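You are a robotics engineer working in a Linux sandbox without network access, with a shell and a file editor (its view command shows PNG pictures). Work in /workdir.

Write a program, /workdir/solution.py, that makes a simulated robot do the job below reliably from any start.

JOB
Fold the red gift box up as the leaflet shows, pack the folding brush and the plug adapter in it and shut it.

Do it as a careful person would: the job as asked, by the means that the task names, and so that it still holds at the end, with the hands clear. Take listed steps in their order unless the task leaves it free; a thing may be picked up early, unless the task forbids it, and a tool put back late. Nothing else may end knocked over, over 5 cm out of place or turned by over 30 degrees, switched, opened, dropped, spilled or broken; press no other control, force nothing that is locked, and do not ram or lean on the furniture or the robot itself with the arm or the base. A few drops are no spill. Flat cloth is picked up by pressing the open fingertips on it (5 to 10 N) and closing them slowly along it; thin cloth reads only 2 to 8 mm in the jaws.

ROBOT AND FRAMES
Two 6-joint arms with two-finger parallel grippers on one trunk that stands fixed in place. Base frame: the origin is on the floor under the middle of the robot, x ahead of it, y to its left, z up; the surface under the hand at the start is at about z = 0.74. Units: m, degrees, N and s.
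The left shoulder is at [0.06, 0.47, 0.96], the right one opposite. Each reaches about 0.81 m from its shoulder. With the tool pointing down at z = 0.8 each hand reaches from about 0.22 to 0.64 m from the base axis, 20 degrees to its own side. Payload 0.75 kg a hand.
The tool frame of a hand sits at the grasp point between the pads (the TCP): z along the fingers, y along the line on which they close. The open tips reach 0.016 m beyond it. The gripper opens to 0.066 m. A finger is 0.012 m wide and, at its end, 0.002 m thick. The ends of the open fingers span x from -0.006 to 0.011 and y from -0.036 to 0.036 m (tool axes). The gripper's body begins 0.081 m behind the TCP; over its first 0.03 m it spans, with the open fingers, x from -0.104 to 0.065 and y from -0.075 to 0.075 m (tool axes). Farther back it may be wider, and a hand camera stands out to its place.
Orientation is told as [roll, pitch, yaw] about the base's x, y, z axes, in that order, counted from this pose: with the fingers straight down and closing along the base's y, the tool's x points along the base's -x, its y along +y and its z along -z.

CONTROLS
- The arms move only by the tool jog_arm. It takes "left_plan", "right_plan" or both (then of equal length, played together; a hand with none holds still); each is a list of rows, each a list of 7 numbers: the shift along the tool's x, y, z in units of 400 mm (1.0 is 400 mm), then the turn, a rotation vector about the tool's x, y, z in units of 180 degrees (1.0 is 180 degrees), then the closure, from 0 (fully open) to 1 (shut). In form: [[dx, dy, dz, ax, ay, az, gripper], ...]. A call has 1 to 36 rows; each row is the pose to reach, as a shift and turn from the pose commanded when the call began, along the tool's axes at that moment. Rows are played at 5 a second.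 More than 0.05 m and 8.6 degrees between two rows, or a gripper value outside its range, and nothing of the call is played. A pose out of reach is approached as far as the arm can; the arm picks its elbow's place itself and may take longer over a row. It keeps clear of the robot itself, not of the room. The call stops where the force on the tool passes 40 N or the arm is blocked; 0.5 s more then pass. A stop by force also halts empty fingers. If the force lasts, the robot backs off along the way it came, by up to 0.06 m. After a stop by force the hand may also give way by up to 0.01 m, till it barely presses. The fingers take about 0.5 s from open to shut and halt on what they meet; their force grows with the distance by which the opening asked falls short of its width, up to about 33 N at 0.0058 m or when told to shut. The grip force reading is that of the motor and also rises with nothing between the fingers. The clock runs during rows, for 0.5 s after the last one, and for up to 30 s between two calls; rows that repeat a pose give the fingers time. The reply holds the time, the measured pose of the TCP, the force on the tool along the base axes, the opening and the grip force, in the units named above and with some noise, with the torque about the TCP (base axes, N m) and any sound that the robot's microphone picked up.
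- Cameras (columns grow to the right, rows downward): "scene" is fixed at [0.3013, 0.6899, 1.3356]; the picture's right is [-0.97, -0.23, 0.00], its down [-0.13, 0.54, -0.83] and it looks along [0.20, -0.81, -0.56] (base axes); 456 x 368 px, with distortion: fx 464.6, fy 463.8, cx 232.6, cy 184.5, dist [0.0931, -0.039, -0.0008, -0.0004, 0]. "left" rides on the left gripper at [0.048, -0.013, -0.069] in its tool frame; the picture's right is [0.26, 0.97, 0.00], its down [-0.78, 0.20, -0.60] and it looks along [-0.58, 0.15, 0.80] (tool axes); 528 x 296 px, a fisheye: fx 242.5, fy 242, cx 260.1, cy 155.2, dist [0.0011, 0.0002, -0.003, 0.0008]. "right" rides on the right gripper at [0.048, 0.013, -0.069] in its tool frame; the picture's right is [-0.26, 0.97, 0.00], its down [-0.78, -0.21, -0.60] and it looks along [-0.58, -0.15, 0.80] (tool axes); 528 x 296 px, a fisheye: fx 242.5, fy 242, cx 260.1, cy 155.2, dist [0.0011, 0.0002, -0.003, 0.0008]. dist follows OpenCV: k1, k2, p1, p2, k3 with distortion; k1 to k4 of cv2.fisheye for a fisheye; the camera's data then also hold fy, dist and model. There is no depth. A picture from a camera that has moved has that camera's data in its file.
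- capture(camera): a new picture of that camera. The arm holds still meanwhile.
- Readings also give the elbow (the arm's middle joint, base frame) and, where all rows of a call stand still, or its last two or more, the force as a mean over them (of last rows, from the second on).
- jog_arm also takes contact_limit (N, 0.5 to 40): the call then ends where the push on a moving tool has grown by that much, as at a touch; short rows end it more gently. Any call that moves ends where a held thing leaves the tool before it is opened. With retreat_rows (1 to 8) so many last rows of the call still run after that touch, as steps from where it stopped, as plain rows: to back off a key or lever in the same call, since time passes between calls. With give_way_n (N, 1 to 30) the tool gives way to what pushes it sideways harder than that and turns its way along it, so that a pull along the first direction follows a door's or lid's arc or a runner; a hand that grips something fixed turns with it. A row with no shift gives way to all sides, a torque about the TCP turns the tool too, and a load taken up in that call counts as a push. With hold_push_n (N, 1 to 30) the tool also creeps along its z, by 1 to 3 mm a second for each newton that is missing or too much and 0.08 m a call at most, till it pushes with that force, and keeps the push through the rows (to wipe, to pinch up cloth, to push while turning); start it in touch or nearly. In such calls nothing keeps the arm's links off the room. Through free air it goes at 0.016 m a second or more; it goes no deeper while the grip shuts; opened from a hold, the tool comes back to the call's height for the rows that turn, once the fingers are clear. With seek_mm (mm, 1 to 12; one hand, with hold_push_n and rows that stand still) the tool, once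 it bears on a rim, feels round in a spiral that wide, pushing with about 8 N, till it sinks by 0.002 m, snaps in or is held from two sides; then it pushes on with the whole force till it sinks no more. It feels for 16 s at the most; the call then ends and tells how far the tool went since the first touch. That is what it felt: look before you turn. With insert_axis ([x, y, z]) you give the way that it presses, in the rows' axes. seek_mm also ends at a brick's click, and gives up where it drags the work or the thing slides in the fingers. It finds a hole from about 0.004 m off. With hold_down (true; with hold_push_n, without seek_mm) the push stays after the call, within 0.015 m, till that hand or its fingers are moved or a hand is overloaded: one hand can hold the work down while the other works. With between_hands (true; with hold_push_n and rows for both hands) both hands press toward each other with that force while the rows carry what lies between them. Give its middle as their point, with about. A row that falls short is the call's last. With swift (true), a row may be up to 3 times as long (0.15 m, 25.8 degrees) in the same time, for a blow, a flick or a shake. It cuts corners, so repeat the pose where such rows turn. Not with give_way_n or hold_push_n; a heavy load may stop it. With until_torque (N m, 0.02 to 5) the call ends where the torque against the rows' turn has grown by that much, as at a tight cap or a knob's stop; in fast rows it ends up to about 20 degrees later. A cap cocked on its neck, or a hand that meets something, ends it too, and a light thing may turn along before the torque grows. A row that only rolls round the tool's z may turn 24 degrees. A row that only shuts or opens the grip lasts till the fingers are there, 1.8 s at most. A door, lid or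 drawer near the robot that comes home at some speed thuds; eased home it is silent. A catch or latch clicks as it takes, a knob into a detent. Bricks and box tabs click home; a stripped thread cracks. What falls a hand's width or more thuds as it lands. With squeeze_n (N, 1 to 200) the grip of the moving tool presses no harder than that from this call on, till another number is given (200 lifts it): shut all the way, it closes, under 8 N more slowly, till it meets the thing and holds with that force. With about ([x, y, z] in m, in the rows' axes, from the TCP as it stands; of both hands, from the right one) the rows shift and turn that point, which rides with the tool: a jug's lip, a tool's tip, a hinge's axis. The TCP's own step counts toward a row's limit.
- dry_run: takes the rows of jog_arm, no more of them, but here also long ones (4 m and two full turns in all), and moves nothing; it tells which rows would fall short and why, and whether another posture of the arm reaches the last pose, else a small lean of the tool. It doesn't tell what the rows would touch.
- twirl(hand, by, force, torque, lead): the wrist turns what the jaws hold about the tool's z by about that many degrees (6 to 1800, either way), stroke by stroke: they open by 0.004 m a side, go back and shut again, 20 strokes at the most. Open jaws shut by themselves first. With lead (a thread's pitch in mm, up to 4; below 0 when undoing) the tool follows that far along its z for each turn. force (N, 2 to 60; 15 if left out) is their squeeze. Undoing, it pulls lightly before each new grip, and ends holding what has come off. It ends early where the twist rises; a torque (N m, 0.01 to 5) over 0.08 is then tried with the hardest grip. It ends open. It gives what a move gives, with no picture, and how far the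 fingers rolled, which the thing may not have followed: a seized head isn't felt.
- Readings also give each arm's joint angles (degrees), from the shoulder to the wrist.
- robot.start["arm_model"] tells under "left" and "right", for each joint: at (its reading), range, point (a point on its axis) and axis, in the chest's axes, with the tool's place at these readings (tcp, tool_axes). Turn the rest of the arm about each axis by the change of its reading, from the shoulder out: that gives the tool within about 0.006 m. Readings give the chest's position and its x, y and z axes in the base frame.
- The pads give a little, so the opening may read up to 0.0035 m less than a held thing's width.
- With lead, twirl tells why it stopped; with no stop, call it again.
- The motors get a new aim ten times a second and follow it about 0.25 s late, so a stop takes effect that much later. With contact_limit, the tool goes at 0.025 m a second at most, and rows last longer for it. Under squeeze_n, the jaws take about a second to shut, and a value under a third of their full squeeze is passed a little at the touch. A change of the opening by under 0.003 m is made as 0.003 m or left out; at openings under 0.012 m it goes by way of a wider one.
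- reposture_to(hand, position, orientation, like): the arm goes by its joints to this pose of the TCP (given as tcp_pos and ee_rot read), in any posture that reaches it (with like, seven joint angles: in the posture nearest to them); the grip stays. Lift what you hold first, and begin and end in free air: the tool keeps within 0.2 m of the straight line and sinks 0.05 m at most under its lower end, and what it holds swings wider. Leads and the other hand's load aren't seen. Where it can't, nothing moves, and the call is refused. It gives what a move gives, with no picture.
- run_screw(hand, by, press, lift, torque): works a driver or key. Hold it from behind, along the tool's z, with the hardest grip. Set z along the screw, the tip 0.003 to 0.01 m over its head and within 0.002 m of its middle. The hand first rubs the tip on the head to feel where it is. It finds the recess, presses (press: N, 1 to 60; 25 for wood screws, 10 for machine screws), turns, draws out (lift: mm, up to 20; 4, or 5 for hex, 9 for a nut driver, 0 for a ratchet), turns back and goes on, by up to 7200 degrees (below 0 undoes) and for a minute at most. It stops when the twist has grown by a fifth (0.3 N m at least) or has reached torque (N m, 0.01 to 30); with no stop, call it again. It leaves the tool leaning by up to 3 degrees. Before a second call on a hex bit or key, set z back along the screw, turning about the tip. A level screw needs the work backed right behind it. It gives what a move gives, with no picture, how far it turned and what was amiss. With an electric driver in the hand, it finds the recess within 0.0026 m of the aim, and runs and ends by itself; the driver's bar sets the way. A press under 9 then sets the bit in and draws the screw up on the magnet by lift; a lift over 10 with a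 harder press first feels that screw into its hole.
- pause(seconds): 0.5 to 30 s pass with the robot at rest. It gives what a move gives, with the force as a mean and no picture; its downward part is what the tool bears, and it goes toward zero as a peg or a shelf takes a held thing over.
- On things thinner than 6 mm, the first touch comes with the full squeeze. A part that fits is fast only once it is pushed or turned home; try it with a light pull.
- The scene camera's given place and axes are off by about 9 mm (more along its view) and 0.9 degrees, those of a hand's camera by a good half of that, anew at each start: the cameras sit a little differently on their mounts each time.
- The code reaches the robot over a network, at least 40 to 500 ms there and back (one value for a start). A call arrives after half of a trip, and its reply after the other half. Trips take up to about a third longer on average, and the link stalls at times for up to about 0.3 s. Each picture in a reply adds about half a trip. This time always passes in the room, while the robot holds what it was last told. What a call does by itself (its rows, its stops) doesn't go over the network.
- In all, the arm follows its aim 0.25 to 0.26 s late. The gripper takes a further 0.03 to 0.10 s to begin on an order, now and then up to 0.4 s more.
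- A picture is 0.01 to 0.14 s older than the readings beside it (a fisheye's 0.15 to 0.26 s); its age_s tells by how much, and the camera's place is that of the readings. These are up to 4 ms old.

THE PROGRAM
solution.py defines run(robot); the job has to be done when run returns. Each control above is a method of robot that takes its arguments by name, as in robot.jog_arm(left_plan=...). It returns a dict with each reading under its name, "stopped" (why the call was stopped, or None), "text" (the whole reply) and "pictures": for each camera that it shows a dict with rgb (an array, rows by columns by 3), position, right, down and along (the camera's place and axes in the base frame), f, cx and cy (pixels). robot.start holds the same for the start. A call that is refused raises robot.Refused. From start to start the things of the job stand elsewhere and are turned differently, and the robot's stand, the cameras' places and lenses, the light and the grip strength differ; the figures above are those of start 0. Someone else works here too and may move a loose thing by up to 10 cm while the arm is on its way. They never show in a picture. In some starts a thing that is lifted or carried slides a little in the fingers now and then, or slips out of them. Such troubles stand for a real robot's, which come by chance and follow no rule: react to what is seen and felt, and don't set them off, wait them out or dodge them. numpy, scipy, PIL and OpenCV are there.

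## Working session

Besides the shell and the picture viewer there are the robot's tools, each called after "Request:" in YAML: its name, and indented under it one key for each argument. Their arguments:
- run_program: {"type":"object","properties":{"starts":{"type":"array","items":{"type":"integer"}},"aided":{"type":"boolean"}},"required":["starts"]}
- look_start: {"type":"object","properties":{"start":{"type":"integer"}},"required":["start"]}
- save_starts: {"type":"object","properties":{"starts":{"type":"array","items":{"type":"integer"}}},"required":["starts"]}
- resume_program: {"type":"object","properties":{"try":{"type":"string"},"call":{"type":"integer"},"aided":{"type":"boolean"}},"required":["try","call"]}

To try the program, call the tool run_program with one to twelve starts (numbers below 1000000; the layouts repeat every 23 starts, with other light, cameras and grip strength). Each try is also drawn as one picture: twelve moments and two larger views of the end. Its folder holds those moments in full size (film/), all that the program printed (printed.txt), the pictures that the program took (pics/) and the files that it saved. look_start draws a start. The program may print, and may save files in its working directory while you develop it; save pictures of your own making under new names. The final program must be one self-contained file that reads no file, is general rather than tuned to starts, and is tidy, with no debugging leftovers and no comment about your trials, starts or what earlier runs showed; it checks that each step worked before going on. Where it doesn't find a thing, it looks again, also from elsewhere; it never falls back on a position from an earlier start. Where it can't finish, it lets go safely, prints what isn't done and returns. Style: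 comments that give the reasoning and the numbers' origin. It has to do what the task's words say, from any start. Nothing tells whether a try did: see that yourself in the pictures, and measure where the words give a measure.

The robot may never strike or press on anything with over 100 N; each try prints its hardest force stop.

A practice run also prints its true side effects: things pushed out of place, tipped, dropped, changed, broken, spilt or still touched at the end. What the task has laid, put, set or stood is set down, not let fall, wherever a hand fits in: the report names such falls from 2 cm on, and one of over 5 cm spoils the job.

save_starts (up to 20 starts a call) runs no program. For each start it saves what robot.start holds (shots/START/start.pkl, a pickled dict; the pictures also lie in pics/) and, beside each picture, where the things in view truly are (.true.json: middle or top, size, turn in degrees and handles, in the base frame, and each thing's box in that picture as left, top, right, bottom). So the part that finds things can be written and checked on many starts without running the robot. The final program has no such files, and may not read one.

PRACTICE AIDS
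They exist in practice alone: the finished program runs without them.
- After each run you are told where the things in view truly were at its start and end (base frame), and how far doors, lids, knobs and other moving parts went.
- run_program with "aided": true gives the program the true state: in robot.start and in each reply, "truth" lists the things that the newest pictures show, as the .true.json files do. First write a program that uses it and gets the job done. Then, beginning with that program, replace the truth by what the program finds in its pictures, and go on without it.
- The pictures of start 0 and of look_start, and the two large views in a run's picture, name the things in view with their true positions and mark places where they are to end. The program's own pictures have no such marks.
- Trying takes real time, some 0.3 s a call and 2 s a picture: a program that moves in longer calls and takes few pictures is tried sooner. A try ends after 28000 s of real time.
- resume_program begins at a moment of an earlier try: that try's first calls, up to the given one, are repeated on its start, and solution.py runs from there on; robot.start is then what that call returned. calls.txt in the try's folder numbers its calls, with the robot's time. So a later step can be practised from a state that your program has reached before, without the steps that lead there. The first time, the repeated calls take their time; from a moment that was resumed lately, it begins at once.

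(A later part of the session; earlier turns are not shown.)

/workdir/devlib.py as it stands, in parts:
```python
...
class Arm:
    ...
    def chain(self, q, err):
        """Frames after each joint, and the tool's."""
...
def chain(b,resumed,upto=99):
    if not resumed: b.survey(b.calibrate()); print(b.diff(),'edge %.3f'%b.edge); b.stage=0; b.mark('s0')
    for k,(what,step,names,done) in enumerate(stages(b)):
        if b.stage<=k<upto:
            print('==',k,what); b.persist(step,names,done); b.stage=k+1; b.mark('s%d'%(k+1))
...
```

View /workdir/seq.png

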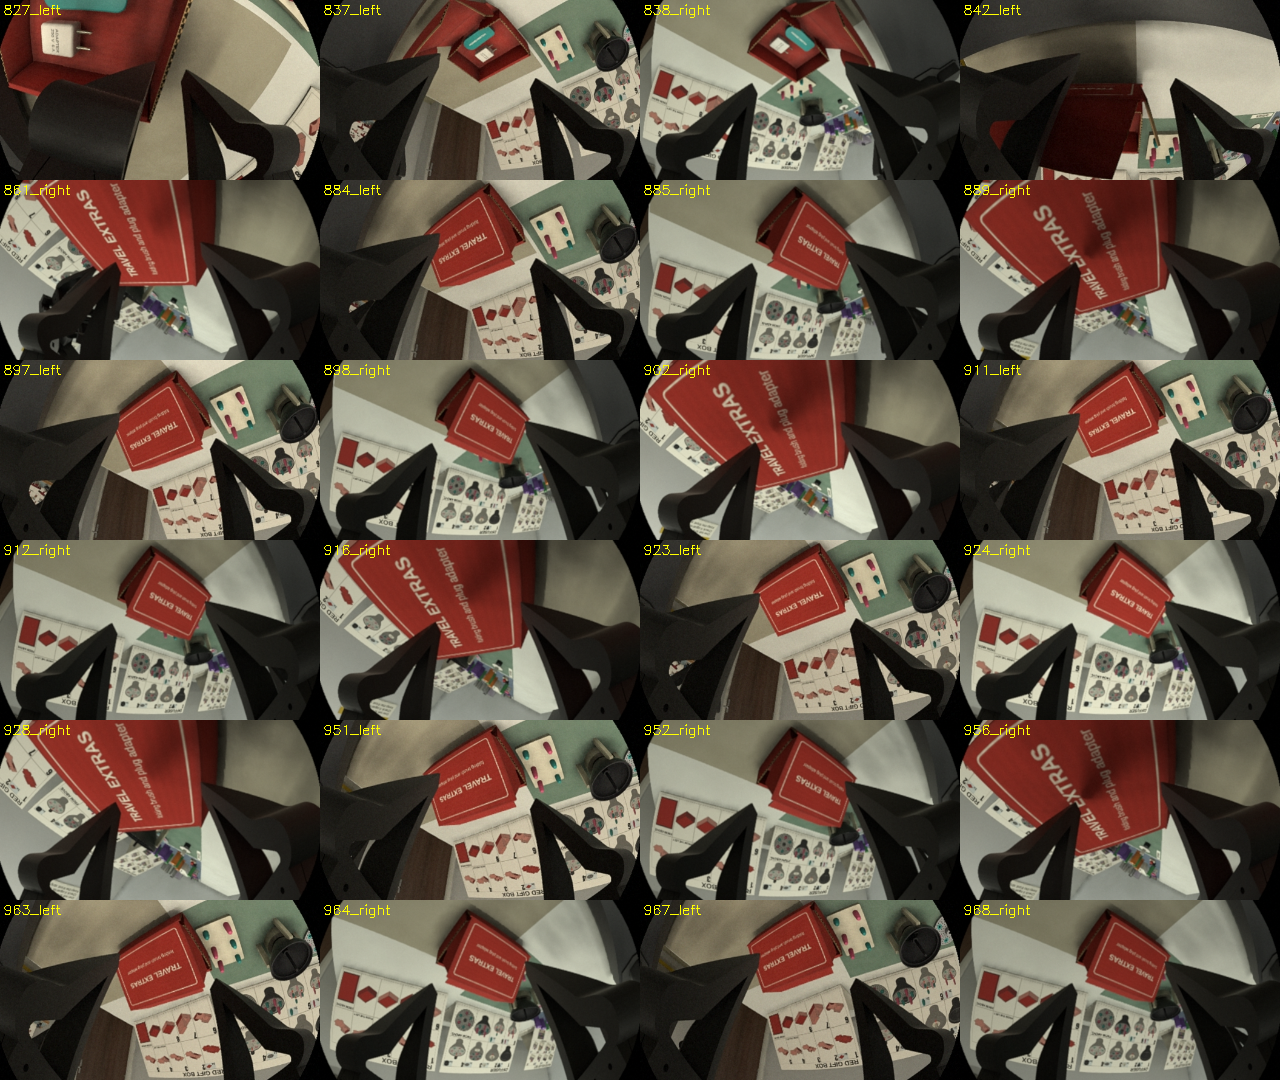

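View /workdir/runs/142_start854652/film.png

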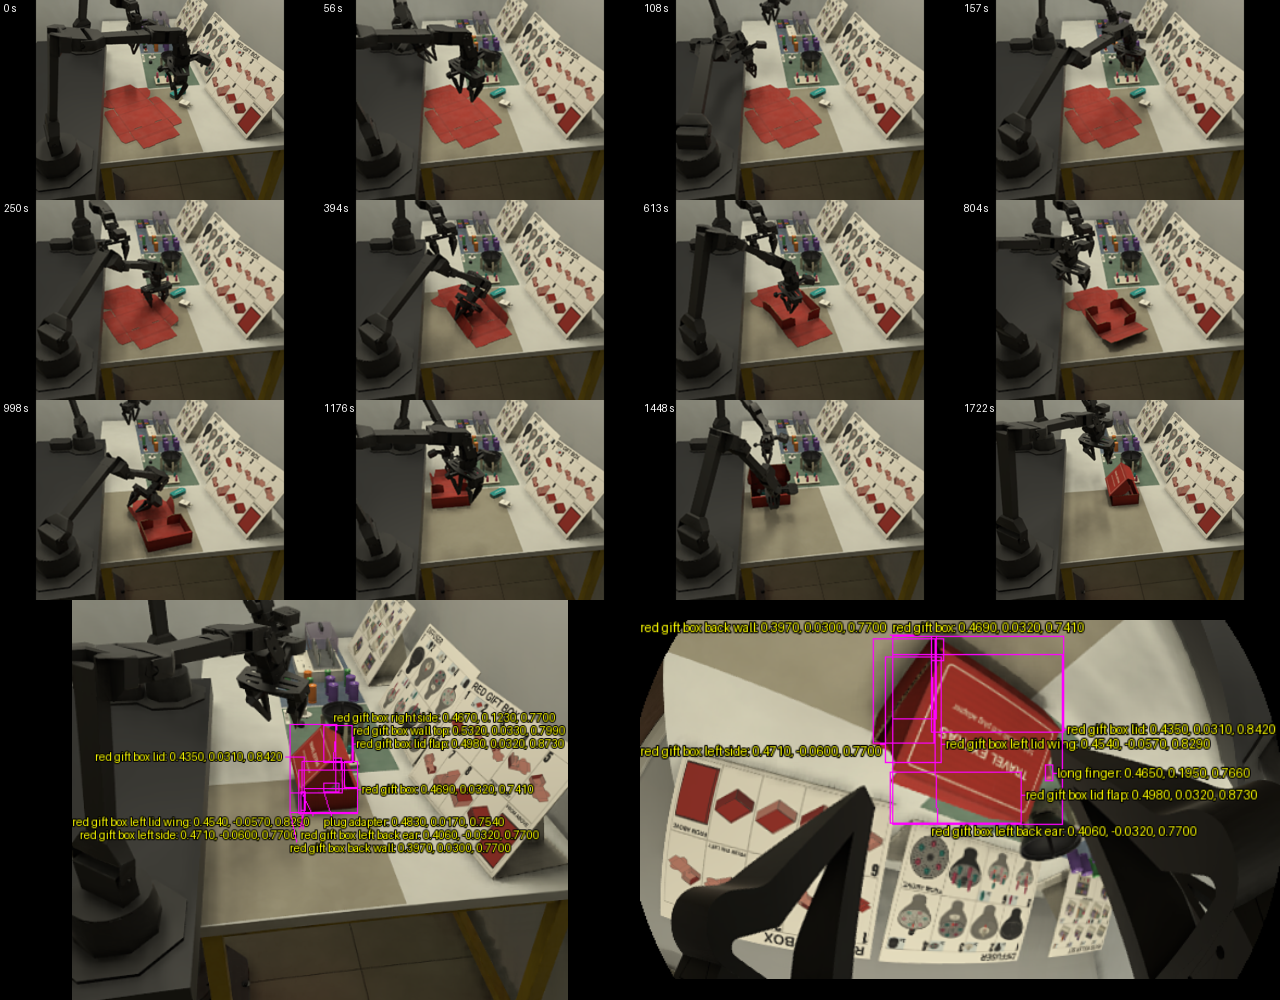

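```bash
cd /workdir && cat dev.py | head -150; cat mk.sh; cat sh.sh dg.sh; cat src/station.py
```

```text
import sys,json,pickle,glob; sys.path.insert(0,'src')
from geo import *
from PIL import Image
def load_pic(f):
    p=json.load(open(f.replace('.png','.json'))); p['rgb']=np.array(Image.open(f).convert('RGB')); return p
def start(s): return pickle.load(open(f'shots/{s}/start.pkl','rb'))
def truth(s):
    T={}
    for c in ['scene','left','right']:
        for t in json.load(open(f'shots/{s}/pics/000_{c}.true.json'))['things']: T.setdefault(t['name'],t)
    return T
def box_true(T):
    b=T['red gift box']; a=np.radians(b['yaw']); c=np.array(b['centre']); c[2]=0.74
    if 'red gift box lid flap' in T:
        v=np.array(T['red gift box lid flap']['pivot'])-b['centre']; a=np.arctan2(-v[0],v[1])
    return pose(rotation([0,0,a]),c)
def ortho(p,T,F,xr,yr,res,z=0):
    # picture resampled on plane z of frame F; rows = -x, cols = -y
    xs=np.arange(xr[1],xr[0],-res); ys=np.arange(yr[1],yr[0],-res)
    U,V=np.meshgrid(xs,ys,indexing='ij'); P=np.stack([U,V,np.full_like(U,z)],-1)
    uv=project(p,apply(inv(T)@F,P)).astype(np.float32)
    return cv2.remap(p['rgb'],uv[...,0],uv[...,1],cv2.INTER_CUBIC)
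cd /workdir; FILES=""; for f in geo shape arm box vision calibrate room items bench station fold pack shut main; do [ -f src/$f.py ] && FILES="$FILES src/$f.py"; done
cat $FILES > full.py
cat full.py devrun.py "$@" > devlib.py
python3 -c "import ast;ast.parse(open('devlib.py').read())"
cat > solution.py <<'F'
import sys,shutil
sys.path.insert(0,'/workdir'); sys.dont_write_bytecode=True
shutil.copy('/workdir/devlib.py','devlib_used.py')
import devlib
def run(robot): devlib.run(robot)
F
d=$(ls -dt runs/*_start* | head -1); echo $d; awk '/glance r.*err/{f=1} f' $d/dev.txt | sed 's/ RW[=~][0-9]* LW[=~][0-9]*//; s/  */ /g' | cut -c1-170 | head -${1:-40}
d=$(ls -dt runs/*_start* | head -1); grep -v "find\|glance\|MARK\|look\|station" $d/dev.txt | sed 's/ off .* item / /; s/array//; s/ tips .* gap/ gap/; s/back[=~].*//; s/  */ /g' | cut -c1-150 | head -${1:-50}


# ------------------------------------------------ where and how to do a step
# The arms reach only parts of the blank, so each step offers its ways as paths in the box's
# frame, and the box is moved when none of them can be followed where it lies.

# `shared` picks the poses during which the other hand holds the box; `rising` names the panels
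# that leave the table; `suits` may rule out arms and places.
Way = namedtuple("Way", "choice poses gap shared rising suits", defaults=[slice(None), (), lambda arm, frame: True])
Plan = namedtuple("Plan", "merit arm way hold")
ENOUGH, PLENTY = 6, 20            # degrees or mm to spare along a way


def straddle(hinge, roll, gap, spin, out=0, along=0, up=0):
    """One fingertip at a crease and the other `gap` farther out, rolled up about the first."""
    return (hinge @ move(out, along, up) @ turn(1, -roll) @ turn(2, -90 * spin) @ DOWN
            @ move(0, spin * gap / 2, 0) @ FINGERTIP)


def pressing(place, heading, tilt, spin, gap):
    """The fingertips down on a place (mm), the hand leaning back from `heading`."""
    T = move(*place) @ turn(2, heading) @ turn(1, -tilt) @ DOWN @ turn(2, spin) @ FINGERTIP
    return move(0, 0, place[2] - 1000 * apply(T, np.vstack(hand_parts(gap)[:2]))[:, 2].min()) @ T


def raised(box):
    """Points on the card that stands off the table."""
    points = box.points()
    return points[points[:, 2] > 0.008]


def off_stand(frames, points):
    """Distance (mm) of card from the robot's stand, which overhangs the table: only flat card fits under it."""
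    return 1000 * (apply(frames, points)[..., 0].min(-1, initial=1) - STAND[0])


def holds(boxes, places, gap, tilts=(12, 22, 32)):
    """Ways to press the blank down at one of the places, clear of its walls in each of these states."""
    walls, ways = np.vstack([raised(box) for box in boxes]), []
    for place, heading, tilt, spin in product(places, range(0, 360, 15), tilts, (0, 180)):
        T = pressing((*place, CARD), heading, tilt, spin, gap)
        poses = np.array([T @ move(0, 0, -30), T])
        if hand_distance(poses, gap, walls).min() > 4:
            ways.append(Way(None, poses, gap))
    return ways


def wall_grips(box):
    """Ways to pinch a standing wall from above: over it, around it and shut on it."""
    ways = []
    for name, spin in product(SIDES + ["front"] * int(box.locked), (1, -1)):
        thick, lean = 10 if name == "front" else CARD, 57 * np.cos(np.radians(box[name]))
        inside, gap = min(lean, 0) + CARD / 2 - thick - 8, abs(lean) + thick + 16
        poses = np.array([straddle(box.hinge(name), 0, gap, spin, inside, up=up) for up in (70, 12)]
                         + [straddle(box.hinge(name), 0, thick, spin, CARD / 2 - thick, up=12)])
        if box[name] > 55 and hand_distance(poses, gap, box.points(family("lid"))).min() > 10:
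            ways.append(Way(name, poses, gap))
    return ways


def partners(way, offers):
    """The other hand's offers that keep clear of a way: the ways, their poses and their distances."""
    if offers is None:
        return None
    poses = np.array([offer.poses for offer in offers])
    hand = apply(way.poses[way.shared], hand_points(way.gap)).reshape(-1, 3)
    room = np.array([hand_distance(offer.poses[-1], offer.gap, hand) for offer in offers])
    keep = np.flatnonzero(room > 5)
    return [offers[k] for k in keep], poses[keep], room[keep]


def detour(start, places, room, nearest, goals, free):
    """The stops on a way over a grid of places (x, y, yaw) to one of the goals, by Dijkstra's search; or None."""
    steps = np.array(list(product((-1, 0, 1), repeat=3)))
    queue, reached = [(0, k, []) for k in sorted(nearest)], set()
    while queue:
        cost, k, route = heappop(queue)
        if k in reached or not free(places[route[-1]] if route else start, places[k]):
            continue
        reached.add(k)
        route = route + [k]
        if k in goals:
            stops, route = [start], places[route]
            while len(route):     # each stop takes a new grip, so corners are cut where they can be
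                last = next(n for n in reversed(range(len(route))) if free(stops[-1], route[n]))
                stops, route = stops + [route[last]], route[last + 1:]
            return stops[1:]
        around = np.ravel_multi_index((np.unravel_index(k, room.shape) + steps).T, room.shape, ("clip", "clip", "wrap"))
        for n, length, spare in zip(around, np.linalg.norm(steps, axis=1), room.flat[around]):
            if spare > 0 and n not in reached:
                heappush(queue, (cost + length * (1 + 10 / spare), n, route))


class Worker(Bench):
    """Chooses among ways, moves the box to suit them, and has the moves that all steps share."""

    holder = None                 # the arm that last held the box down
    berth = 4                     # mm by which the card is to pass other things

    def ease(self, arm, T, gap, scenery):
        """What the arm has to spare along true poses: to its limits, the stand, the table's edge and things."""
        q = arm.ik(T)
        slack = arm.slack(q)
        if slack < 0:
            return slack
        return min(slack, arm.off_stand(q, gap).min() + 5, 1000 * (T[:, 1, 3].min() - self.edge) - 15,
                   hand_distance(T, gap, scenery).min() - 4)

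    def plan(self, frame, options, scenery):
        """The best arm, way and hold with the box at `frame`, or None."""
        best = Plan(0, None, None, None)
        for arm, (way, offers) in product(self.arms, options):
            ease = min(self.ease(arm, frame @ way.poses, way.gap, scenery), PLENTY)
            if ease < ENOUGH or off_stand(frame, self.box.points(way.rising)) < 0 or not way.suits(arm, frame):
                continue
            if offers is None:
                best = max(best, Plan(ease + PLENTY, arm, way, None), key=lambda plan: plan.merit)
                continue
            other, (hold_ways, poses, room) = self.other(arm), offers
            joints, room = other.ik(frame @ poses), np.minimum(room, PLENTY)
            slack = np.minimum(other.slack(joints), ease)
            bounds = (slack + room) * (slack >= ENOUGH)
            for k in np.argsort(-bounds)[:8]:
                if bounds[k] > best.merit:
                    hold = hold_ways[k]
                    both = min(ease, self.ease(other, frame @ hold.poses, hold.gap, scenery))
                    links = np.vstack(other.parts(joints[k, -1], hold.gap)[-2:])
                    free = np.all(arm.clearance(arm.ik(frame @ way.poses[way.shared]), way.gap, links) > 10)
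                    if free and both >= ENOUGH and both + room[k] > best.merit:
                        best = Plan(both + room[k], arm, way, hold)
        return best if best.arm else None

    def better_place(self, options, scenery):
        """The places by which to slide the box, weighing the way against what is then to spare; or None."""
        box, distance = self.box, distance_map(scenery)
        card = box.points()
        low = card[card[:, 2] < 0.07]
        walls = card[(card[:, 2] > 0.008) & (card[:, 2] < STAND[1] - TABLE)]

        def margins(frames):
            points = apply(frames, low)
            # Flat panels may jut 25 mm over the table's edge, and reach 65 mm under the stand.
            # The leaflets lean along the far side, from x = 0.66 m on at the nearest.
            return np.stack([distance[cells_of(points)].min(-1) - self.berth,
                             1000 * (points[..., 1].min(-1) - self.edge) + 25, 660 - 1000 * points[..., 0].max(-1),
                             off_stand(frames, low) + 65, off_stand(frames, walls)], -1)

        def free(start, end):
            return np.all(margins(polyline([start, end], 0.005, 1)) > now - 1)

        # A flat blank can be dragged but not turned: the fingertips have too little leverage on it.
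        axes = range(250, 460, 15), range(-290, 200, 20), range(-180, 180, 10) if wall_grips(box) else [box["yaw"]]
        x, y, yaw = np.array(list(product(*axes))).T
        cost = np.hypot(x - box["x"], y - box["y"]) / 25 + np.abs(wrap(yaw - box["yaw"])) / (10 if box.locked else 4)
        places, now = box.but(x=x, y=y, yaw=yaw).pose, np.minimum(margins(box.pose), 0)
        room, best, blocked = np.zeros(len(places)), (-np.inf, None), set()
        for batch in np.array_split(np.argsort(cost), 60):
            if 2 * PLENTY - cost[batch[0]] < best[0]:
                break
            room[batch] = margins(places[batch]).min(-1)
            batch = batch[room[batch] > 0]
            slack = np.max([arm.slack(arm.ik(places[batch, None] @ way.poses))
                            * (off_stand(places[batch], box.points(way.rising)[::2]) > 6)
                            for arm, (way, _) in product(self.arms, options)], 0)
            for k, spare, price in zip(batch, slack, cost[batch] + np.maximum(15 - room[batch], 0) / 3):
                if spare >= ENOUGH + 2 and min(spare, PLENTY) + PLENTY - price > best[0]:
                    plan = self.plan(places[k], options, scenery)
                    if plan and plan.merit - price > best[0] and free(box.pose, places[k]):
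                        best = plan.merit - price, [places[k]]
                    elif plan:
                        blocked.add(k)
        if best[1] is None and blocked:
            nearest = [k for k in np.argsort(cost) if room[k] > 0][:30]
            return detour(box.pose, places, room.reshape([len(axis) for axis in axes]), nearest, blocked, free)
        return best[1]

    def shift_box(self, goal, scenery):
        """Slide the box toward a pose, as far as one grip goes: by a wall or, while flat, by pressing on it."""
        path, best = polyline([self.box.pose, goal], 0.012, 3), ((1, 0),)
        flat_places = [(0, 0)] if self.box["back"] else [(0, 0), (0, 185)]
        for grips in (wall_grips(self.box), holds([self.box], flat_places, 66, (12,))):
            for arm, grip in product(self.arms, grips):
                if self.ease(arm, path[0] @ grip.poses, grip.gap, scenery) > 2:
                    eases = np.array([self.ease(arm, F @ grip.poses, grip.gap, scenery) for F in path] + [0])
                    count = np.argmax(eases <= 2)
                    best = max(best, ((count, eases[:count].min()), arm, grip), key=lambda entry: entry[0])
            if best[0][0] > 1:
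                break
        else:
            raise Trouble("the box cannot be taken hold of to move it")
        (count, _), arm, grip = best
        self.clear_for(arm, path[:count] @ grip.poses[-1], grip.gap)
        self.approach(arm, grip.poses[0], grip.gap)
        self.work(arm, grip.poses[1])
        F = path[count - 1]
        if grip.choice:
            if self.grip(arm, self.box.pose @ grip.poses[2], 15) < 1.2:
                raise Trouble("the wall was missed")
            try:
                self.go(arm, *path[1:count] @ grip.poses[2], hold=2)
            finally:
                if apart(arm.now, F @ grip.poses[2])[0] > 0.006:
                    self.berth += 8       # it has run into something that the survey made too small
                self.box = self.box.at(arm.now @ inv(grip.poses[2]))
        else:
            # Fingertips slip on card unless they press hard, and then they lag: so they also push ahead.
            self.go(arm, arm.goal, push=8, hold=1)
            ahead = (F @ grip.poses[1] - arm.goal)[:3, 3]
            self.go(arm, *path[1:count] @ grip.poses[1], push=3.5 * unit(ahead) - 8 * Z, degrees=3, hold=2)
            self.box = self.box.at(F)
        self.release(arm, grip.gap, self.box.pose @ grip.poses[1])
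        self.leave(arm, self.box.pose @ grip.poses[0])
        self.look()

    def station(self, ways, offers=None):
        """Choose an arm and one of the ways, and for the other arm one of the offers; move the box if need be."""
        if self.failures > 1:     # the way that seems best has not worked, so others get their turn
            ways = [ways[k] for k in np.random.default_rng(self.failures).permutation(len(ways))[::2]]
        options = [(way, partners(way, offers)) for way in ways]
        options = [(way, offers) for way, offers in options if offers is None or offers[0]]
        for _ in range(7):
            scenery = self.scenery()
            plan = self.plan(self.box.pose, options, scenery)
            if plan:
                self.clear_for(plan.arm, self.box.pose @ plan.way.poses, plan.way.gap)
                return plan.arm, plan.way.choice, plan.hold
            places = self.better_place(options, scenery)
            stops = len(places) if places else np.inf
            # Sliding an item aside is safer than threading the box past it by several stops.
            if stops > 2 and make_room(self, options, stops):
                continue
            if not places:
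                break
            self.shift_box(places[0], scenery)
        raise Trouble("the box cannot be got to where the next step is within reach")

    # ---- shared moves

    def clear_for(self, arm, poses, gap):
        """Send the other hand away if it is near this arm's path."""
        other, swept = self.other(arm), np.vstack([part for q in arm.ik(poses) for part in arm.parts(q, gap)])
        if not other.busy and hand_distance(other.goal, other.gap, swept) < 40:
            self.park(other)

    def work(self, arm, *poses, **how):
        """Follow poses in the box's frame."""
        self.go(arm, *self.box.pose @ np.array(poses), **how)

    def approach(self, arm, T, gap):
        """Come to a pose in the box's frame and, unless the other hand has the box, make sure it is there."""
        self.reach(arm, self.box.pose @ T, gap)
        arm.busy = True
        if not self.other(arm).busy:
            self.glance(arm)

    def hold(self, arm, way, force):
        self.holder = arm
        self.approach(arm, way.poses[0], way.gap)
        self.work(arm, way.poses[1], step=0.008)
        self.go(arm, arm.goal, push=force, hold=1)

    def grip(self, arm, T, squeeze, push=0.0, least=4):
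        """Shut the fingers with that force (N) till they go no farther or are within `least`. Gives the opening."""
        for _ in range(6):
            before = arm.gap
            self.go(arm, T, gap=0, push=push, hold=4, squeeze_n=squeeze)
            if abs(arm.gap - before) < 1.5 or arm.gap < least:
                break
        return arm.gap

    def release(self, arm, gap, T=None):
        if abs(arm.gap - gap) > 3:
            self.go(arm, arm.goal if T is None else T, gap=gap, hold=5, squeeze_n=200)

    def leave(self, arm, T=None):
        """Draw the hand off, by default along its fingers."""
        self.go(arm, arm.goal @ move(0, 0, -40) if T is None else T)
        arm.busy = False

    def anchor(self, arm, T):
        """The hand has drawn the blank along, and stands at that pose in its frame."""
        shift = 1000 * (arm.now - self.box.pose @ T)[:, 3]
        self.box = self.box.but(x=self.box["x"] + shift[0], y=self.box["y"] + shift[1])

    def rise(self, arm):
        """Up by about 40 mm: straight or, with a stretched arm, by a swing from the shoulder."""
        above = move(0, 0, 40) @ arm.goal
        if arm.slack(np.array([arm.aim, arm.ik(above)])) > -2:
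            self.go(arm, above)
        else:
            self.swing(arm, arm.aim - np.radians([0, 5, 0, 0, 0, 0]))

    def back_off(self):
        """After trouble: let go of the card and get the hands off it."""
        for arm in sorted(self.arms, key=lambda arm: arm is self.holder):
            moves = [lambda: self.release(arm, min(arm.gap + 16, 66)), lambda: self.leave(arm), lambda: self.rise(arm)]
            for step in moves * arm.busy:
                try:
                    step()
                except Trouble:
                    pass
            arm.busy = False

    def persist(self, step, names, done):
        """Repeat a step, which sees to one of the names, until a look shows all of them done."""
        self.failures = tries = 0
        while todo := [name for name in names if not done(name)]:
            tries += 1
            if self.failures > 8 or tries > 16:
                raise Trouble(f"it did not work with: {', '.join(todo)}".replace("_", " "))
            try:
                step(self, todo)
            except Trouble as trouble:
                print(f"Starting the step over: {trouble}.")
                self.back_off()
            self.look()
            self.failures += not any(map(done, todo))
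```

```bash
cd /workdir && cat devrun.py; cat src/arm.py | sed -n 90,267p; cat exp_chain.py
```

```text
# ======================= dev wrapper
import pickle,os,sys,traceback,time
np.set_printoptions(linewidth=200,suppress=True,precision=1)
NAMES={'lid':'lid','lid flap':'flap','back wall':'back','left lid wing':'left_wing','right lid wing':'right_wing','left front ear':'left_front_ear','right front ear':'right_front_ear','left back ear':'left_back_ear','right back ear':'right_back_ear','left side':'left_side','right side':'right_side','front wall':'front','wall top':'rim','inner wall':'inner'}
SHORT={n:(''.join(w[0] for w in n.split('_')).upper() if '_' in n else n) for n in PANELS}
PIV={'lid':(0,123.8),'flap':(0,246.6),'back':(0,66.5),'left_wing':(-87,185.5),'right_wing':(87,185.5),'left_front_ear':(-120.7,-63.2),'right_front_ear':(120.7,-63.2),'left_back_ear':(-120.7,63.2),'right_back_ear':(120.7,63.2),'left_side':(-91.5,0),'right_side':(91.5,0),'front':(0,-66.5),'rim':(0,-123.5),'inner':(0,-130.5)}
def truth_box(things,old=None,guess=None):
    T={t['name'].replace('red gift box ',''):t for t in things}
    B=Box(old or {}); parts={NAMES[k]:t for k,t in T.items() if k in NAMES}
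    for n,t in parts.items(): B[n]=t['now']
    t=T.get('red gift box')
    if t: B.update(x=t['centre'][0]*1000,y=t['centre'][1]*1000,yaw=t['yaw'])
    if 'inside' in T: B['yaw']=T['inside']['yaw']
    ref=guess or old
    if ref and abs(wrap(B['yaw']-ref['yaw']))>135: B['yaw']=wrap(B['yaw']+180)
    def known(n): return n=='base' or (n in parts and known(PANELS[n][0]))
    use=[n for n in parts if known(PANELS[n][0])]
    if use:
        x0=np.array([B['x'],B['y'],B['yaw']],float)
        def res(x):
            b=B.but(x=x[0],y=x[1],yaw=x[2]); fr=b.frames(); F=b.pose
            return np.r_[np.concatenate([(apply(F@fr[n],mm(*PIV[n],1.5))-parts[n]['pivot'])[:2]*1000 for n in use]),(x-x0)*([1,1,1] if t else [.001,.001,.01])]
        x=least_squares(res,x0,max_nfev=5).x; B.update(x=x[0],y=x[1],yaw=x[2])
    B.seen=set(parts); B.lift=(t['centre'][2]-.7415,t.get('tilt')) if t else None
    return B
def brief(B,skip=True):
    return '(%.0f %.0f %.1f) '%(B['x'],B['y'],B['yaw'])+' '.join('%s%s%.0f'%(SHORT[n],'=' if n in getattr(B,'seen',PANELS) else '~',B[n]) for n in PANELS if n!='base' and abs(B[n])>1.5 and not(skip and n in SIDES+EARS+['front'] and abs(B[n]-88)<4.6) and not(skip and n in('rim','inner') and abs(B['inner']-99)<5 and abs(B['rim']-82)<5))+(' UP%.0f,%s'%(B.lift[0]*1000,B.lift[1]) if getattr(B,'lift',None) and (B.lift[0]>.0015 or (B.lift[1] or 0)>1) else '')
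class DevBench(Worker):
    def __init__(s,robot):
        s.calls=0; s.log=[]; s.seen=robot.start.get('truth',[]); s._tb=None; s._old=None; s.npic=0; s.wall=0
        super().__init__(robot)
    def call(s,control,**k):
        t=time.time(); r=super().call(control,**k); s.calls+=1; s.wall+=time.time()-t
        if 'truth' in r: s.seen=r['truth']; s._old=s._tb or s._old; s._tb=None
        for l in r['text'].split('\n'):
            if any(w in l for w in('heard','stopped','short')) and 'truth' not in l: print('   ',s.calls,'NOTE',l[:200])
        return r
    def view(s,arm=None):
        v=super().view(arm); s.npic+=1
        s.log.append(dict(call=s.calls,pic={k:(x.hand if k=='arm' and x else x) for k,x in v.pic.items()},camera=v.camera,open=np.packbits(v.open>0),truth=s.seen,box=s.box and dict(s.box),err=[a.err for a in s.arms]))
        return v
    @property
    def true(s):
        if s._tb is None: s._tb=truth_box(s.seen,s._old,s.box)
        return s._tb
    def tell(s,a,tag=''):
        if not s.seen: print(s.calls,tag,a.hand[0],'gap %.1f'%a.gap); return
        F=inv(s.box.pose); T=F@a.now; D=F@a.goal
        P=apply(inv(s.true.pose)@a.now,np.array([[3,k*a.gap/2,16] for k in(1,-1)])/1000)*1000
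        f=lambda v,n=0:','.join('%.*f'%(n,x) for x in v)
        print(s.calls,tag,a.hand[0],'off',f((T[:3,3]-D[:3,3])*1000),'tips',f(P[0],1),f(P[1],1),'F',f(F[:3,:3]@a.force),'gap %.1f'%a.gap,brief(s.true))
    def mark(s,name):
        rb,lg=s.robot,s.log; s.robot=None; s.log=[]
        pickle.dump(s,open('ck_%s_%d.pkl'%(name,s.calls),'wb')); s.robot,s.log=rb,lg; print('MARK',name,s.calls,'pics',s.npic,'wall %.0f cpu %.0f sim %.0f'%(s.wall,time.process_time(),s.reply['time_s']))
    def diff(s):
        if not s.seen: return brief(s.box)
        B,T=s.box,s.true
        return brief(B)+' | err %.0f %.0f %.1f '%(B['x']-T['x'],B['y']-T['y'],wrap(B['yaw']-T['yaw']))+' '.join('%s%+.0f'%(SHORT[n],B[n]-T[n]) for n in T.seen if abs(B[n]-T[n])>(3.5 if n not in ('rim','inner') else 8))+(' UP%.0f,%s'%(T.lift[0]*1000,T.lift[1]) if T.lift and (T.lift[0]>.0015 or (T.lift[1] or 0)>1) else '')
    verbose=False
    def together(s,tracks,hold=0,**o):
        try: super().together(tracks,hold,**o)
        finally:
            if s.verbose:
                for t in tracks:
                    if t[0].busy: s.tell(t[0],'    ')
    def look(s):
        MM.clear()
        try: super().look()
        finally: print(s.calls,'look',' '.join(MM),s.diff())
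    def glance(s,arm,*a,**k):
        MM.clear(); B=s.box
        try: super().glance(arm,*a,**k)
        finally: print(s.calls,' glance',arm.hand[0],' '.join(MM),'%.1f %.1f %.1f'%tuple(s.box[k]-B[k] for k in('x','y','yaw')),s.diff().split('|')[-1] if s.loose else '')
    def station(s,*a):
        r=super().station(*a); print(s.calls,'station',r[0].hand[0].upper(),r[1] if len(str(r[1]))<40 else ''); return r
    def shift_box(s,goal,sc):
        super().shift_box(goal,sc); print(s.calls,' shifted',s.diff())
    def grip(s,arm,*a,**k):
        g=super().grip(arm,*a,**k); s.tell(arm,'  grip'); return g
    def anchor(s,*a):
        B=s.box; super().anchor(*a); print(s.calls,'  anchor %.1f %.1f'%(s.box['x']-B['x'],s.box['y']-B['y']),s.diff().split('|')[-1])
MM=[]; _mm=mismatch
def mismatch(*a):
    r=_mm(*a); MM.append('%.3f'%r); return r
_fi=find_item
def find_item(*a):
    r=_fi(*a); print('   find',a[0].name[:4],'%.2f'%r[1],r[0][:2,3]*1000); return r
def chain(b,resumed,upto=99):
    if not resumed: b.survey(b.calibrate()); print(b.diff(),'edge %.3f'%b.edge); b.stage=0; b.mark('s0')
    for k,(what,step,names,done) in enumerate(stages(b)):
        if b.stage<=k<upto:
            print('==',k,what); b.persist(step,names,done); b.stage=k+1; b.mark('s%d'%(k+1))
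def run(robot):
    sys.stdout=open('dev.txt','w',buffering=1)
    if robot.start['time_s']>0.5: b=pickle.load(open('/workdir/resume.pkl','rb')); b.robot=robot; b.loose=dict(b.loose); b.boxed=getattr(b,"boxed",None) or dict(getattr(b,"packed",{})); b.lid_bend=getattr(b,"lid_bend",30); b.fallen=getattr(b,"fallen",set()); b.laid=getattr(b,"laid",set(b.boxed))
    else: b=DevBench(robot)
    try: body(b,robot.start['time_s']>0.5)
    except Exception: traceback.print_exc(file=sys.stdout)
    finally: pickle.dump(b.log,open('log.pkl','wb'))
        """Degrees left along a joint path (last but one axis) to a limit or a singular posture."""
        room = np.degrees(np.minimum(q - LIMITS[0], LIMITS[1] - q))
        room[..., 1] *= 2         # a degree at the shoulder is worth more than one at the wrist
        room[..., 2] = np.minimum(room[..., 2], np.degrees(q[..., 2]) - 15)
        room[..., 4] = np.minimum(room[..., 4], np.degrees(q[..., 4]) - 8)
        jump = np.abs(np.diff(q, axis=-2)).max((-1, -2), initial=0) > 2.2
        return np.where(jump, -99, np.nan_to_num(room, nan=-99).min((-1, -2)))

    @property
    def now(self):
        return self.fk(self.q)

    @property
    def goal(self):
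        return self.fk(self.aim)

    @property
    def empty(self):
        return self.gap < 66 * (1 - self.closure) + 1.5

    def heading(self, points):
        """The direction (degrees) from the shoulder to points."""
        x, y, _ = np.moveaxis(points - self.shoulder, -1, 0)
        return np.degrees(np.arctan2(y, x))

    def camera(self, q, err=None):
        err = self.err if err is None else err
        return self.fk(q, err) @ self.mount @ twist(err[12:])

    def parts(self, q, gap):
        """Points that span the hand's parts, the forearm and the upper arm."""
        frames = self.chain(q, self.err)
        return [apply(frames[-1], p) for p in hand_parts(gap)] + [apply(frames[i], LINK_POINTS) for i in (2, 1)]

    def off_stand(self, q, gap):
        """Distance (mm) of the hand from the limit at the robot's stand, which goes by the readings."""
        hand = apply(self.nominal(q), hand_points(gap))
        return 1000 * np.maximum(hand[..., 0] - STAND[0], hand[..., 2] - STAND[1]).min(-1)

    def clearance(self, q, gap, points):
        """Least distance (mm) of hand, load and forearm from the points and the stand, for each posture."""
        frames = self.chain(q, self.err)
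        p = apply(inv(frames[2]), points)
        p[..., 2] -= np.clip(p[..., 2], 0, LINKS[1])
        forearm = 1000 * np.linalg.norm(p, axis=-1).min(-1, initial=1) - 45
        # The stand's limit has its own margin, so it weighs less than real things.
        stand = self.off_stand(q, gap)
        stand = np.where(stand > 0, 10 + 3 * stand, stand)
        distances = [hand_distance(frames[-1], gap, points), forearm, stand]
        if self.load:
            outside = 1000 * np.abs(apply(inv(frames[-1] @ self.load[0]), points)) - self.load[1]
            distances.append(block(*np.moveaxis(outside, -1, 0)).min(-1))
        return np.min(distances, 0)

    def play_of(self, q):
        """How far each joint sags under the links' weight, and the friction band by which it trails.

        Masses and bands were fitted to free moves.
        """
        at, axes, T = self.axes(q)
        weight = np.zeros(6)
        for mass, centre, n in ((0.8, (at[1] + at[2]) / 2, 2), (0.75, (at[2] + at[4]) / 2, 4),
                                (0.75, apply(T, mm(-15, 0, -120)), 6), (0.1, apply(T, mm(0, 0, -148)), 5)):
            weight[:n] += np.sum(axes[:n] * np.cross(centre - at[:n], -9.81 * mass * Z), 1)
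        return (np.radians([0, 0.158, 0.18, 0.65, 0.45, 0]) * weight,
                np.radians([0.26, 0.13 + 0.08 * abs(weight[1]), 0.45, 0.12, 0.09, 0.22]))

    def lead(self, q, push):
        """The command that brings the soft joints to q and has them push with that force (N)."""
        at, axes, T = self.axes(q)
        sag, band = self.play_of(q)
        self.sense = np.clip(self.sense + (q - self.aim) / np.radians(0.08), -1, 1)
        self.aim = q
        return q - sag + self.sense * band + np.cross(axes, T[:3, 3] - at) @ push / STIFFNESS

    def note_stop(self):
        """Any stop makes the measured pose the command; by the time of the reading, the arm has sagged from it."""
        sag, band = self.play_of(self.q)
        self.command = self.nominal(self.q - sag + np.clip(sag, -band, band))


def closure_for(gap):
    return float(np.clip(1 - gap / 66, 0, 1))


class Body:
    """Plays paths of true poses on the robot and takes pictures."""

    def __init__(self, robot):
        self.robot = robot
        self.arms = [Arm(hand, robot.start) for hand in ("left", "right")]
        self.reply = robot.start
        self.clicks = 0           # how many have been heard

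    def call(self, control, **arguments):
        try:
            reply = getattr(self.robot, control)(**arguments)
        except self.robot.Refused as refusal:
            raise Trouble(f"{control} was refused: {refusal}")
        self.clicks += "".join(re.findall("heard:.*", reply["text"])).count("click")
        if "left_tcp_pos" in reply:
            self.reply = reply
            for arm in self.arms:
                arm.update(reply)
        return reply

    def sync(self, arm, q):
        """Go to joints q close by. Rows are relative to the last command; this makes it known exactly."""
        q = arm.lead(q, np.zeros(3))
        T = arm.nominal(q)
        like = np.zeros(7)
        like[JOINTS] = np.degrees((q - arm.kink) * arm.mirror)
        angles = Rotation.from_matrix((T @ DOWN)[:3, :3]).as_euler("xyz", degrees=True)
        self.call("reposture_to", hand=arm.hand, position=T[:3, 3].tolist(), orientation=angles.tolist(),
                  like=like.tolist())
        arm.command = T

    def play(self, arm, joints, gap=None, push=0.0, hold=0, **options):
        self.together([(arm, joints, gap, push)], hold, **options)

    def together(self, tracks, hold=0, **options):
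        """Play equally long tracks (arm, joints, gaps in mm, push in N: downward or a vector)."""
        arms, paths = [track[0] for track in tracks], []
        for arm, joints, gap, push in tracks:
            if np.isnan(joints).any():
                raise Trouble(f"the {arm.hand} arm does not reach that far")
            gaps = np.broadcast_to(66 * (1 - arm.closure) if gap is None else gap, len(joints))
            push = -push * Z if np.isscalar(push) else push
            paths.append([(arm.nominal(arm.lead(q, push)), closure_for(g)) for q, g in zip(joints, gaps)])
        rows, last = [], [arm.command for arm in arms]
        for goals in zip(*paths):
            n = max(len(polyline([A, B], 0.048, 8.3)) - 1 for A, (B, _) in zip(last, goals))
            rows += [[(between(A, B, k / n), c) for A, (B, c) in zip(last, goals)] for k in range(1, n + 1)]
            last = [B for B, _ in goals]
        rows += rows[-1:] * hold
        while rows:
            plans = {arm.hand + "_plan": [] for arm in arms}
            for row in rows[:36]:
                for arm, (T, closure) in zip(arms, row):
                    D = inv(arm.command) @ T
                    plans[arm.hand + "_plan"].append([*D[:3, 3] / 0.4, *rotvec(D[:3, :3]) / np.pi, closure])
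            stopped = self.call("jog_arm", **{k: np.array(v).tolist() for k, v in plans.items()}, **options)["stopped"]
            for arm, (T, closure) in zip(arms, row):
                arm.command, arm.closure = T, closure
            for arm in self.arms * bool(stopped):
                arm.note_stop()
            # Card that snaps over between the fingers ends a call as a lost load would; then the rest follows.
            snapped = re.search(r"row (\d+).*left the tool", stopped or "")
            if stopped and (not snapped or any(arm.load for arm in arms)):
                for arm in arms:
                    arm.aim = arm.q
                raise Trouble(f"the arm was stopped: {stopped}")
            rows = rows[min(int(snapped[1]), len(rows) - 1) if snapped else 36:]

    def go(self, arm, *poses, step=0.015, degrees=5, **how):
        """Follow straight pieces through true poses."""
        joints = arm.ik(polyline([arm.goal, *poses], step, degrees))
        if arm.slack(joints) < -4:
            raise Trouble(f"the {arm.hand} arm cannot follow its path")
        self.play(arm, joints[1:], **how)

    def swing(self, arm, *postures, **how):
        """Go through postures along straight lines in joint space."""
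        corners = [arm.aim, *postures]
        dense = np.vstack([np.linspace(a, b, int(np.abs(b - a).max() / 0.015) + 2) for a, b in zip(corners, postures)])
        poses, keep = arm.fk(dense), [0]
        for i in range(1, len(dense)):
            d, a = apart(poses[keep[-1]], poses[i])
            if d > 0.03 or a > 6.5:
                keep.append(i)
        self.play(arm, np.vstack([dense[keep[1:]], postures[-1]]), **how)

    def picture(self, arm=None):
        name = arm.hand if arm else "scene"
        pic = dict(self.call("capture", camera=name)["pictures"][name], arm=arm)
        if arm:
            pic.update(q=arm.refine(arm.q, camera_pose(pic) @ inv(arm.mount)), gap=arm.gap)
        return pic
def body(b,resumed):
    b.verbose=True; chain(b,resumed,12)
```

```bash
cd /workdir && python - <<'E'
import cv2,numpy as np
d='runs/142_start854652/pics/'
I=[cv2.imread(d+n+'.png') for n in ('842_left','861_right','884_left','889_right')]
cv2.imwrite('t.png',np.vstack([np.hstack(I[:2]),np.hstack(I[2:])]))
E
sed -n 760,782p runs/142_start854652/calls.txt
```

```text
760 1474.4 s jog_arm
761 1475.3 s reposture_to
762 1475.5 s capture
763 1475.8 s capture
764 1481.0 s jog_arm
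765 1481.9 s reposture_to
766 1482.1 s capture
767 1483.8 s jog_arm
768 1486.1 s jog_arm
769 1493.2 s jog_arm
770 1495.1 s jog_arm
771 1496.6 s jog_arm
772 1499.4 s jog_arm
773 1500.3 s reposture_to
774 1501.5 s jog_arm
775 1502.4 s reposture_to
776 1502.6 s capture
777 1502.9 s capture
778 1505.5 s jog_arm
779 1506.4 s reposture_to
780 1508.7 s jog_arm
781 1508.9 s capture
782 1511.4 s jog_arm
```

View /workdir/t.png

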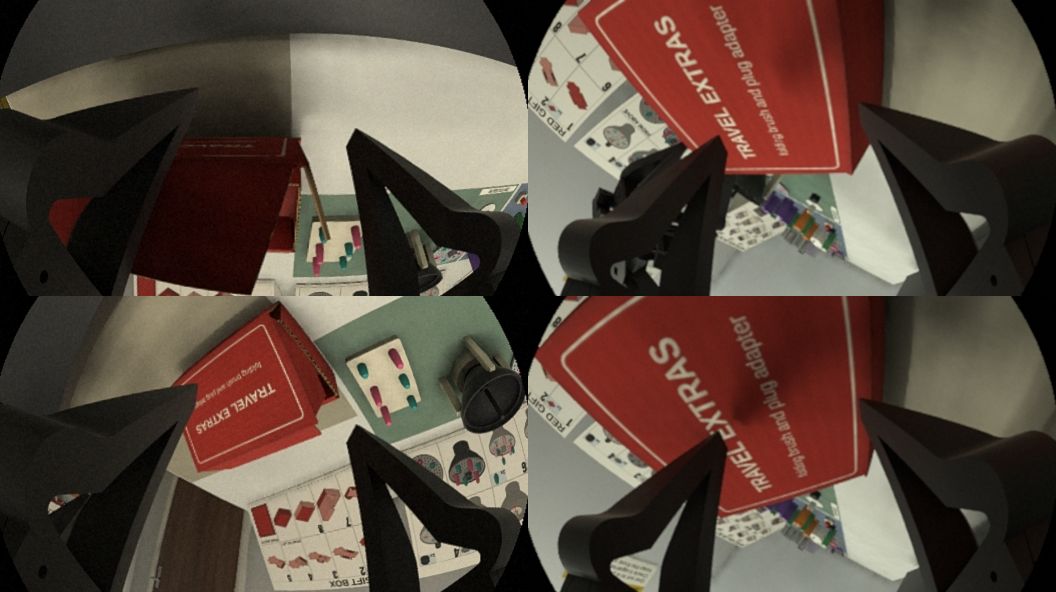

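```bash
cd /workdir && cp exp.py exp_fetch.py && cat > exp.py <<'E'
def body(b,resumed):
    chain(b,resumed,10); b.verbose=True; chain(b,True,12)
E
sh mk.sh exp.py
```

```text
(no output)
```

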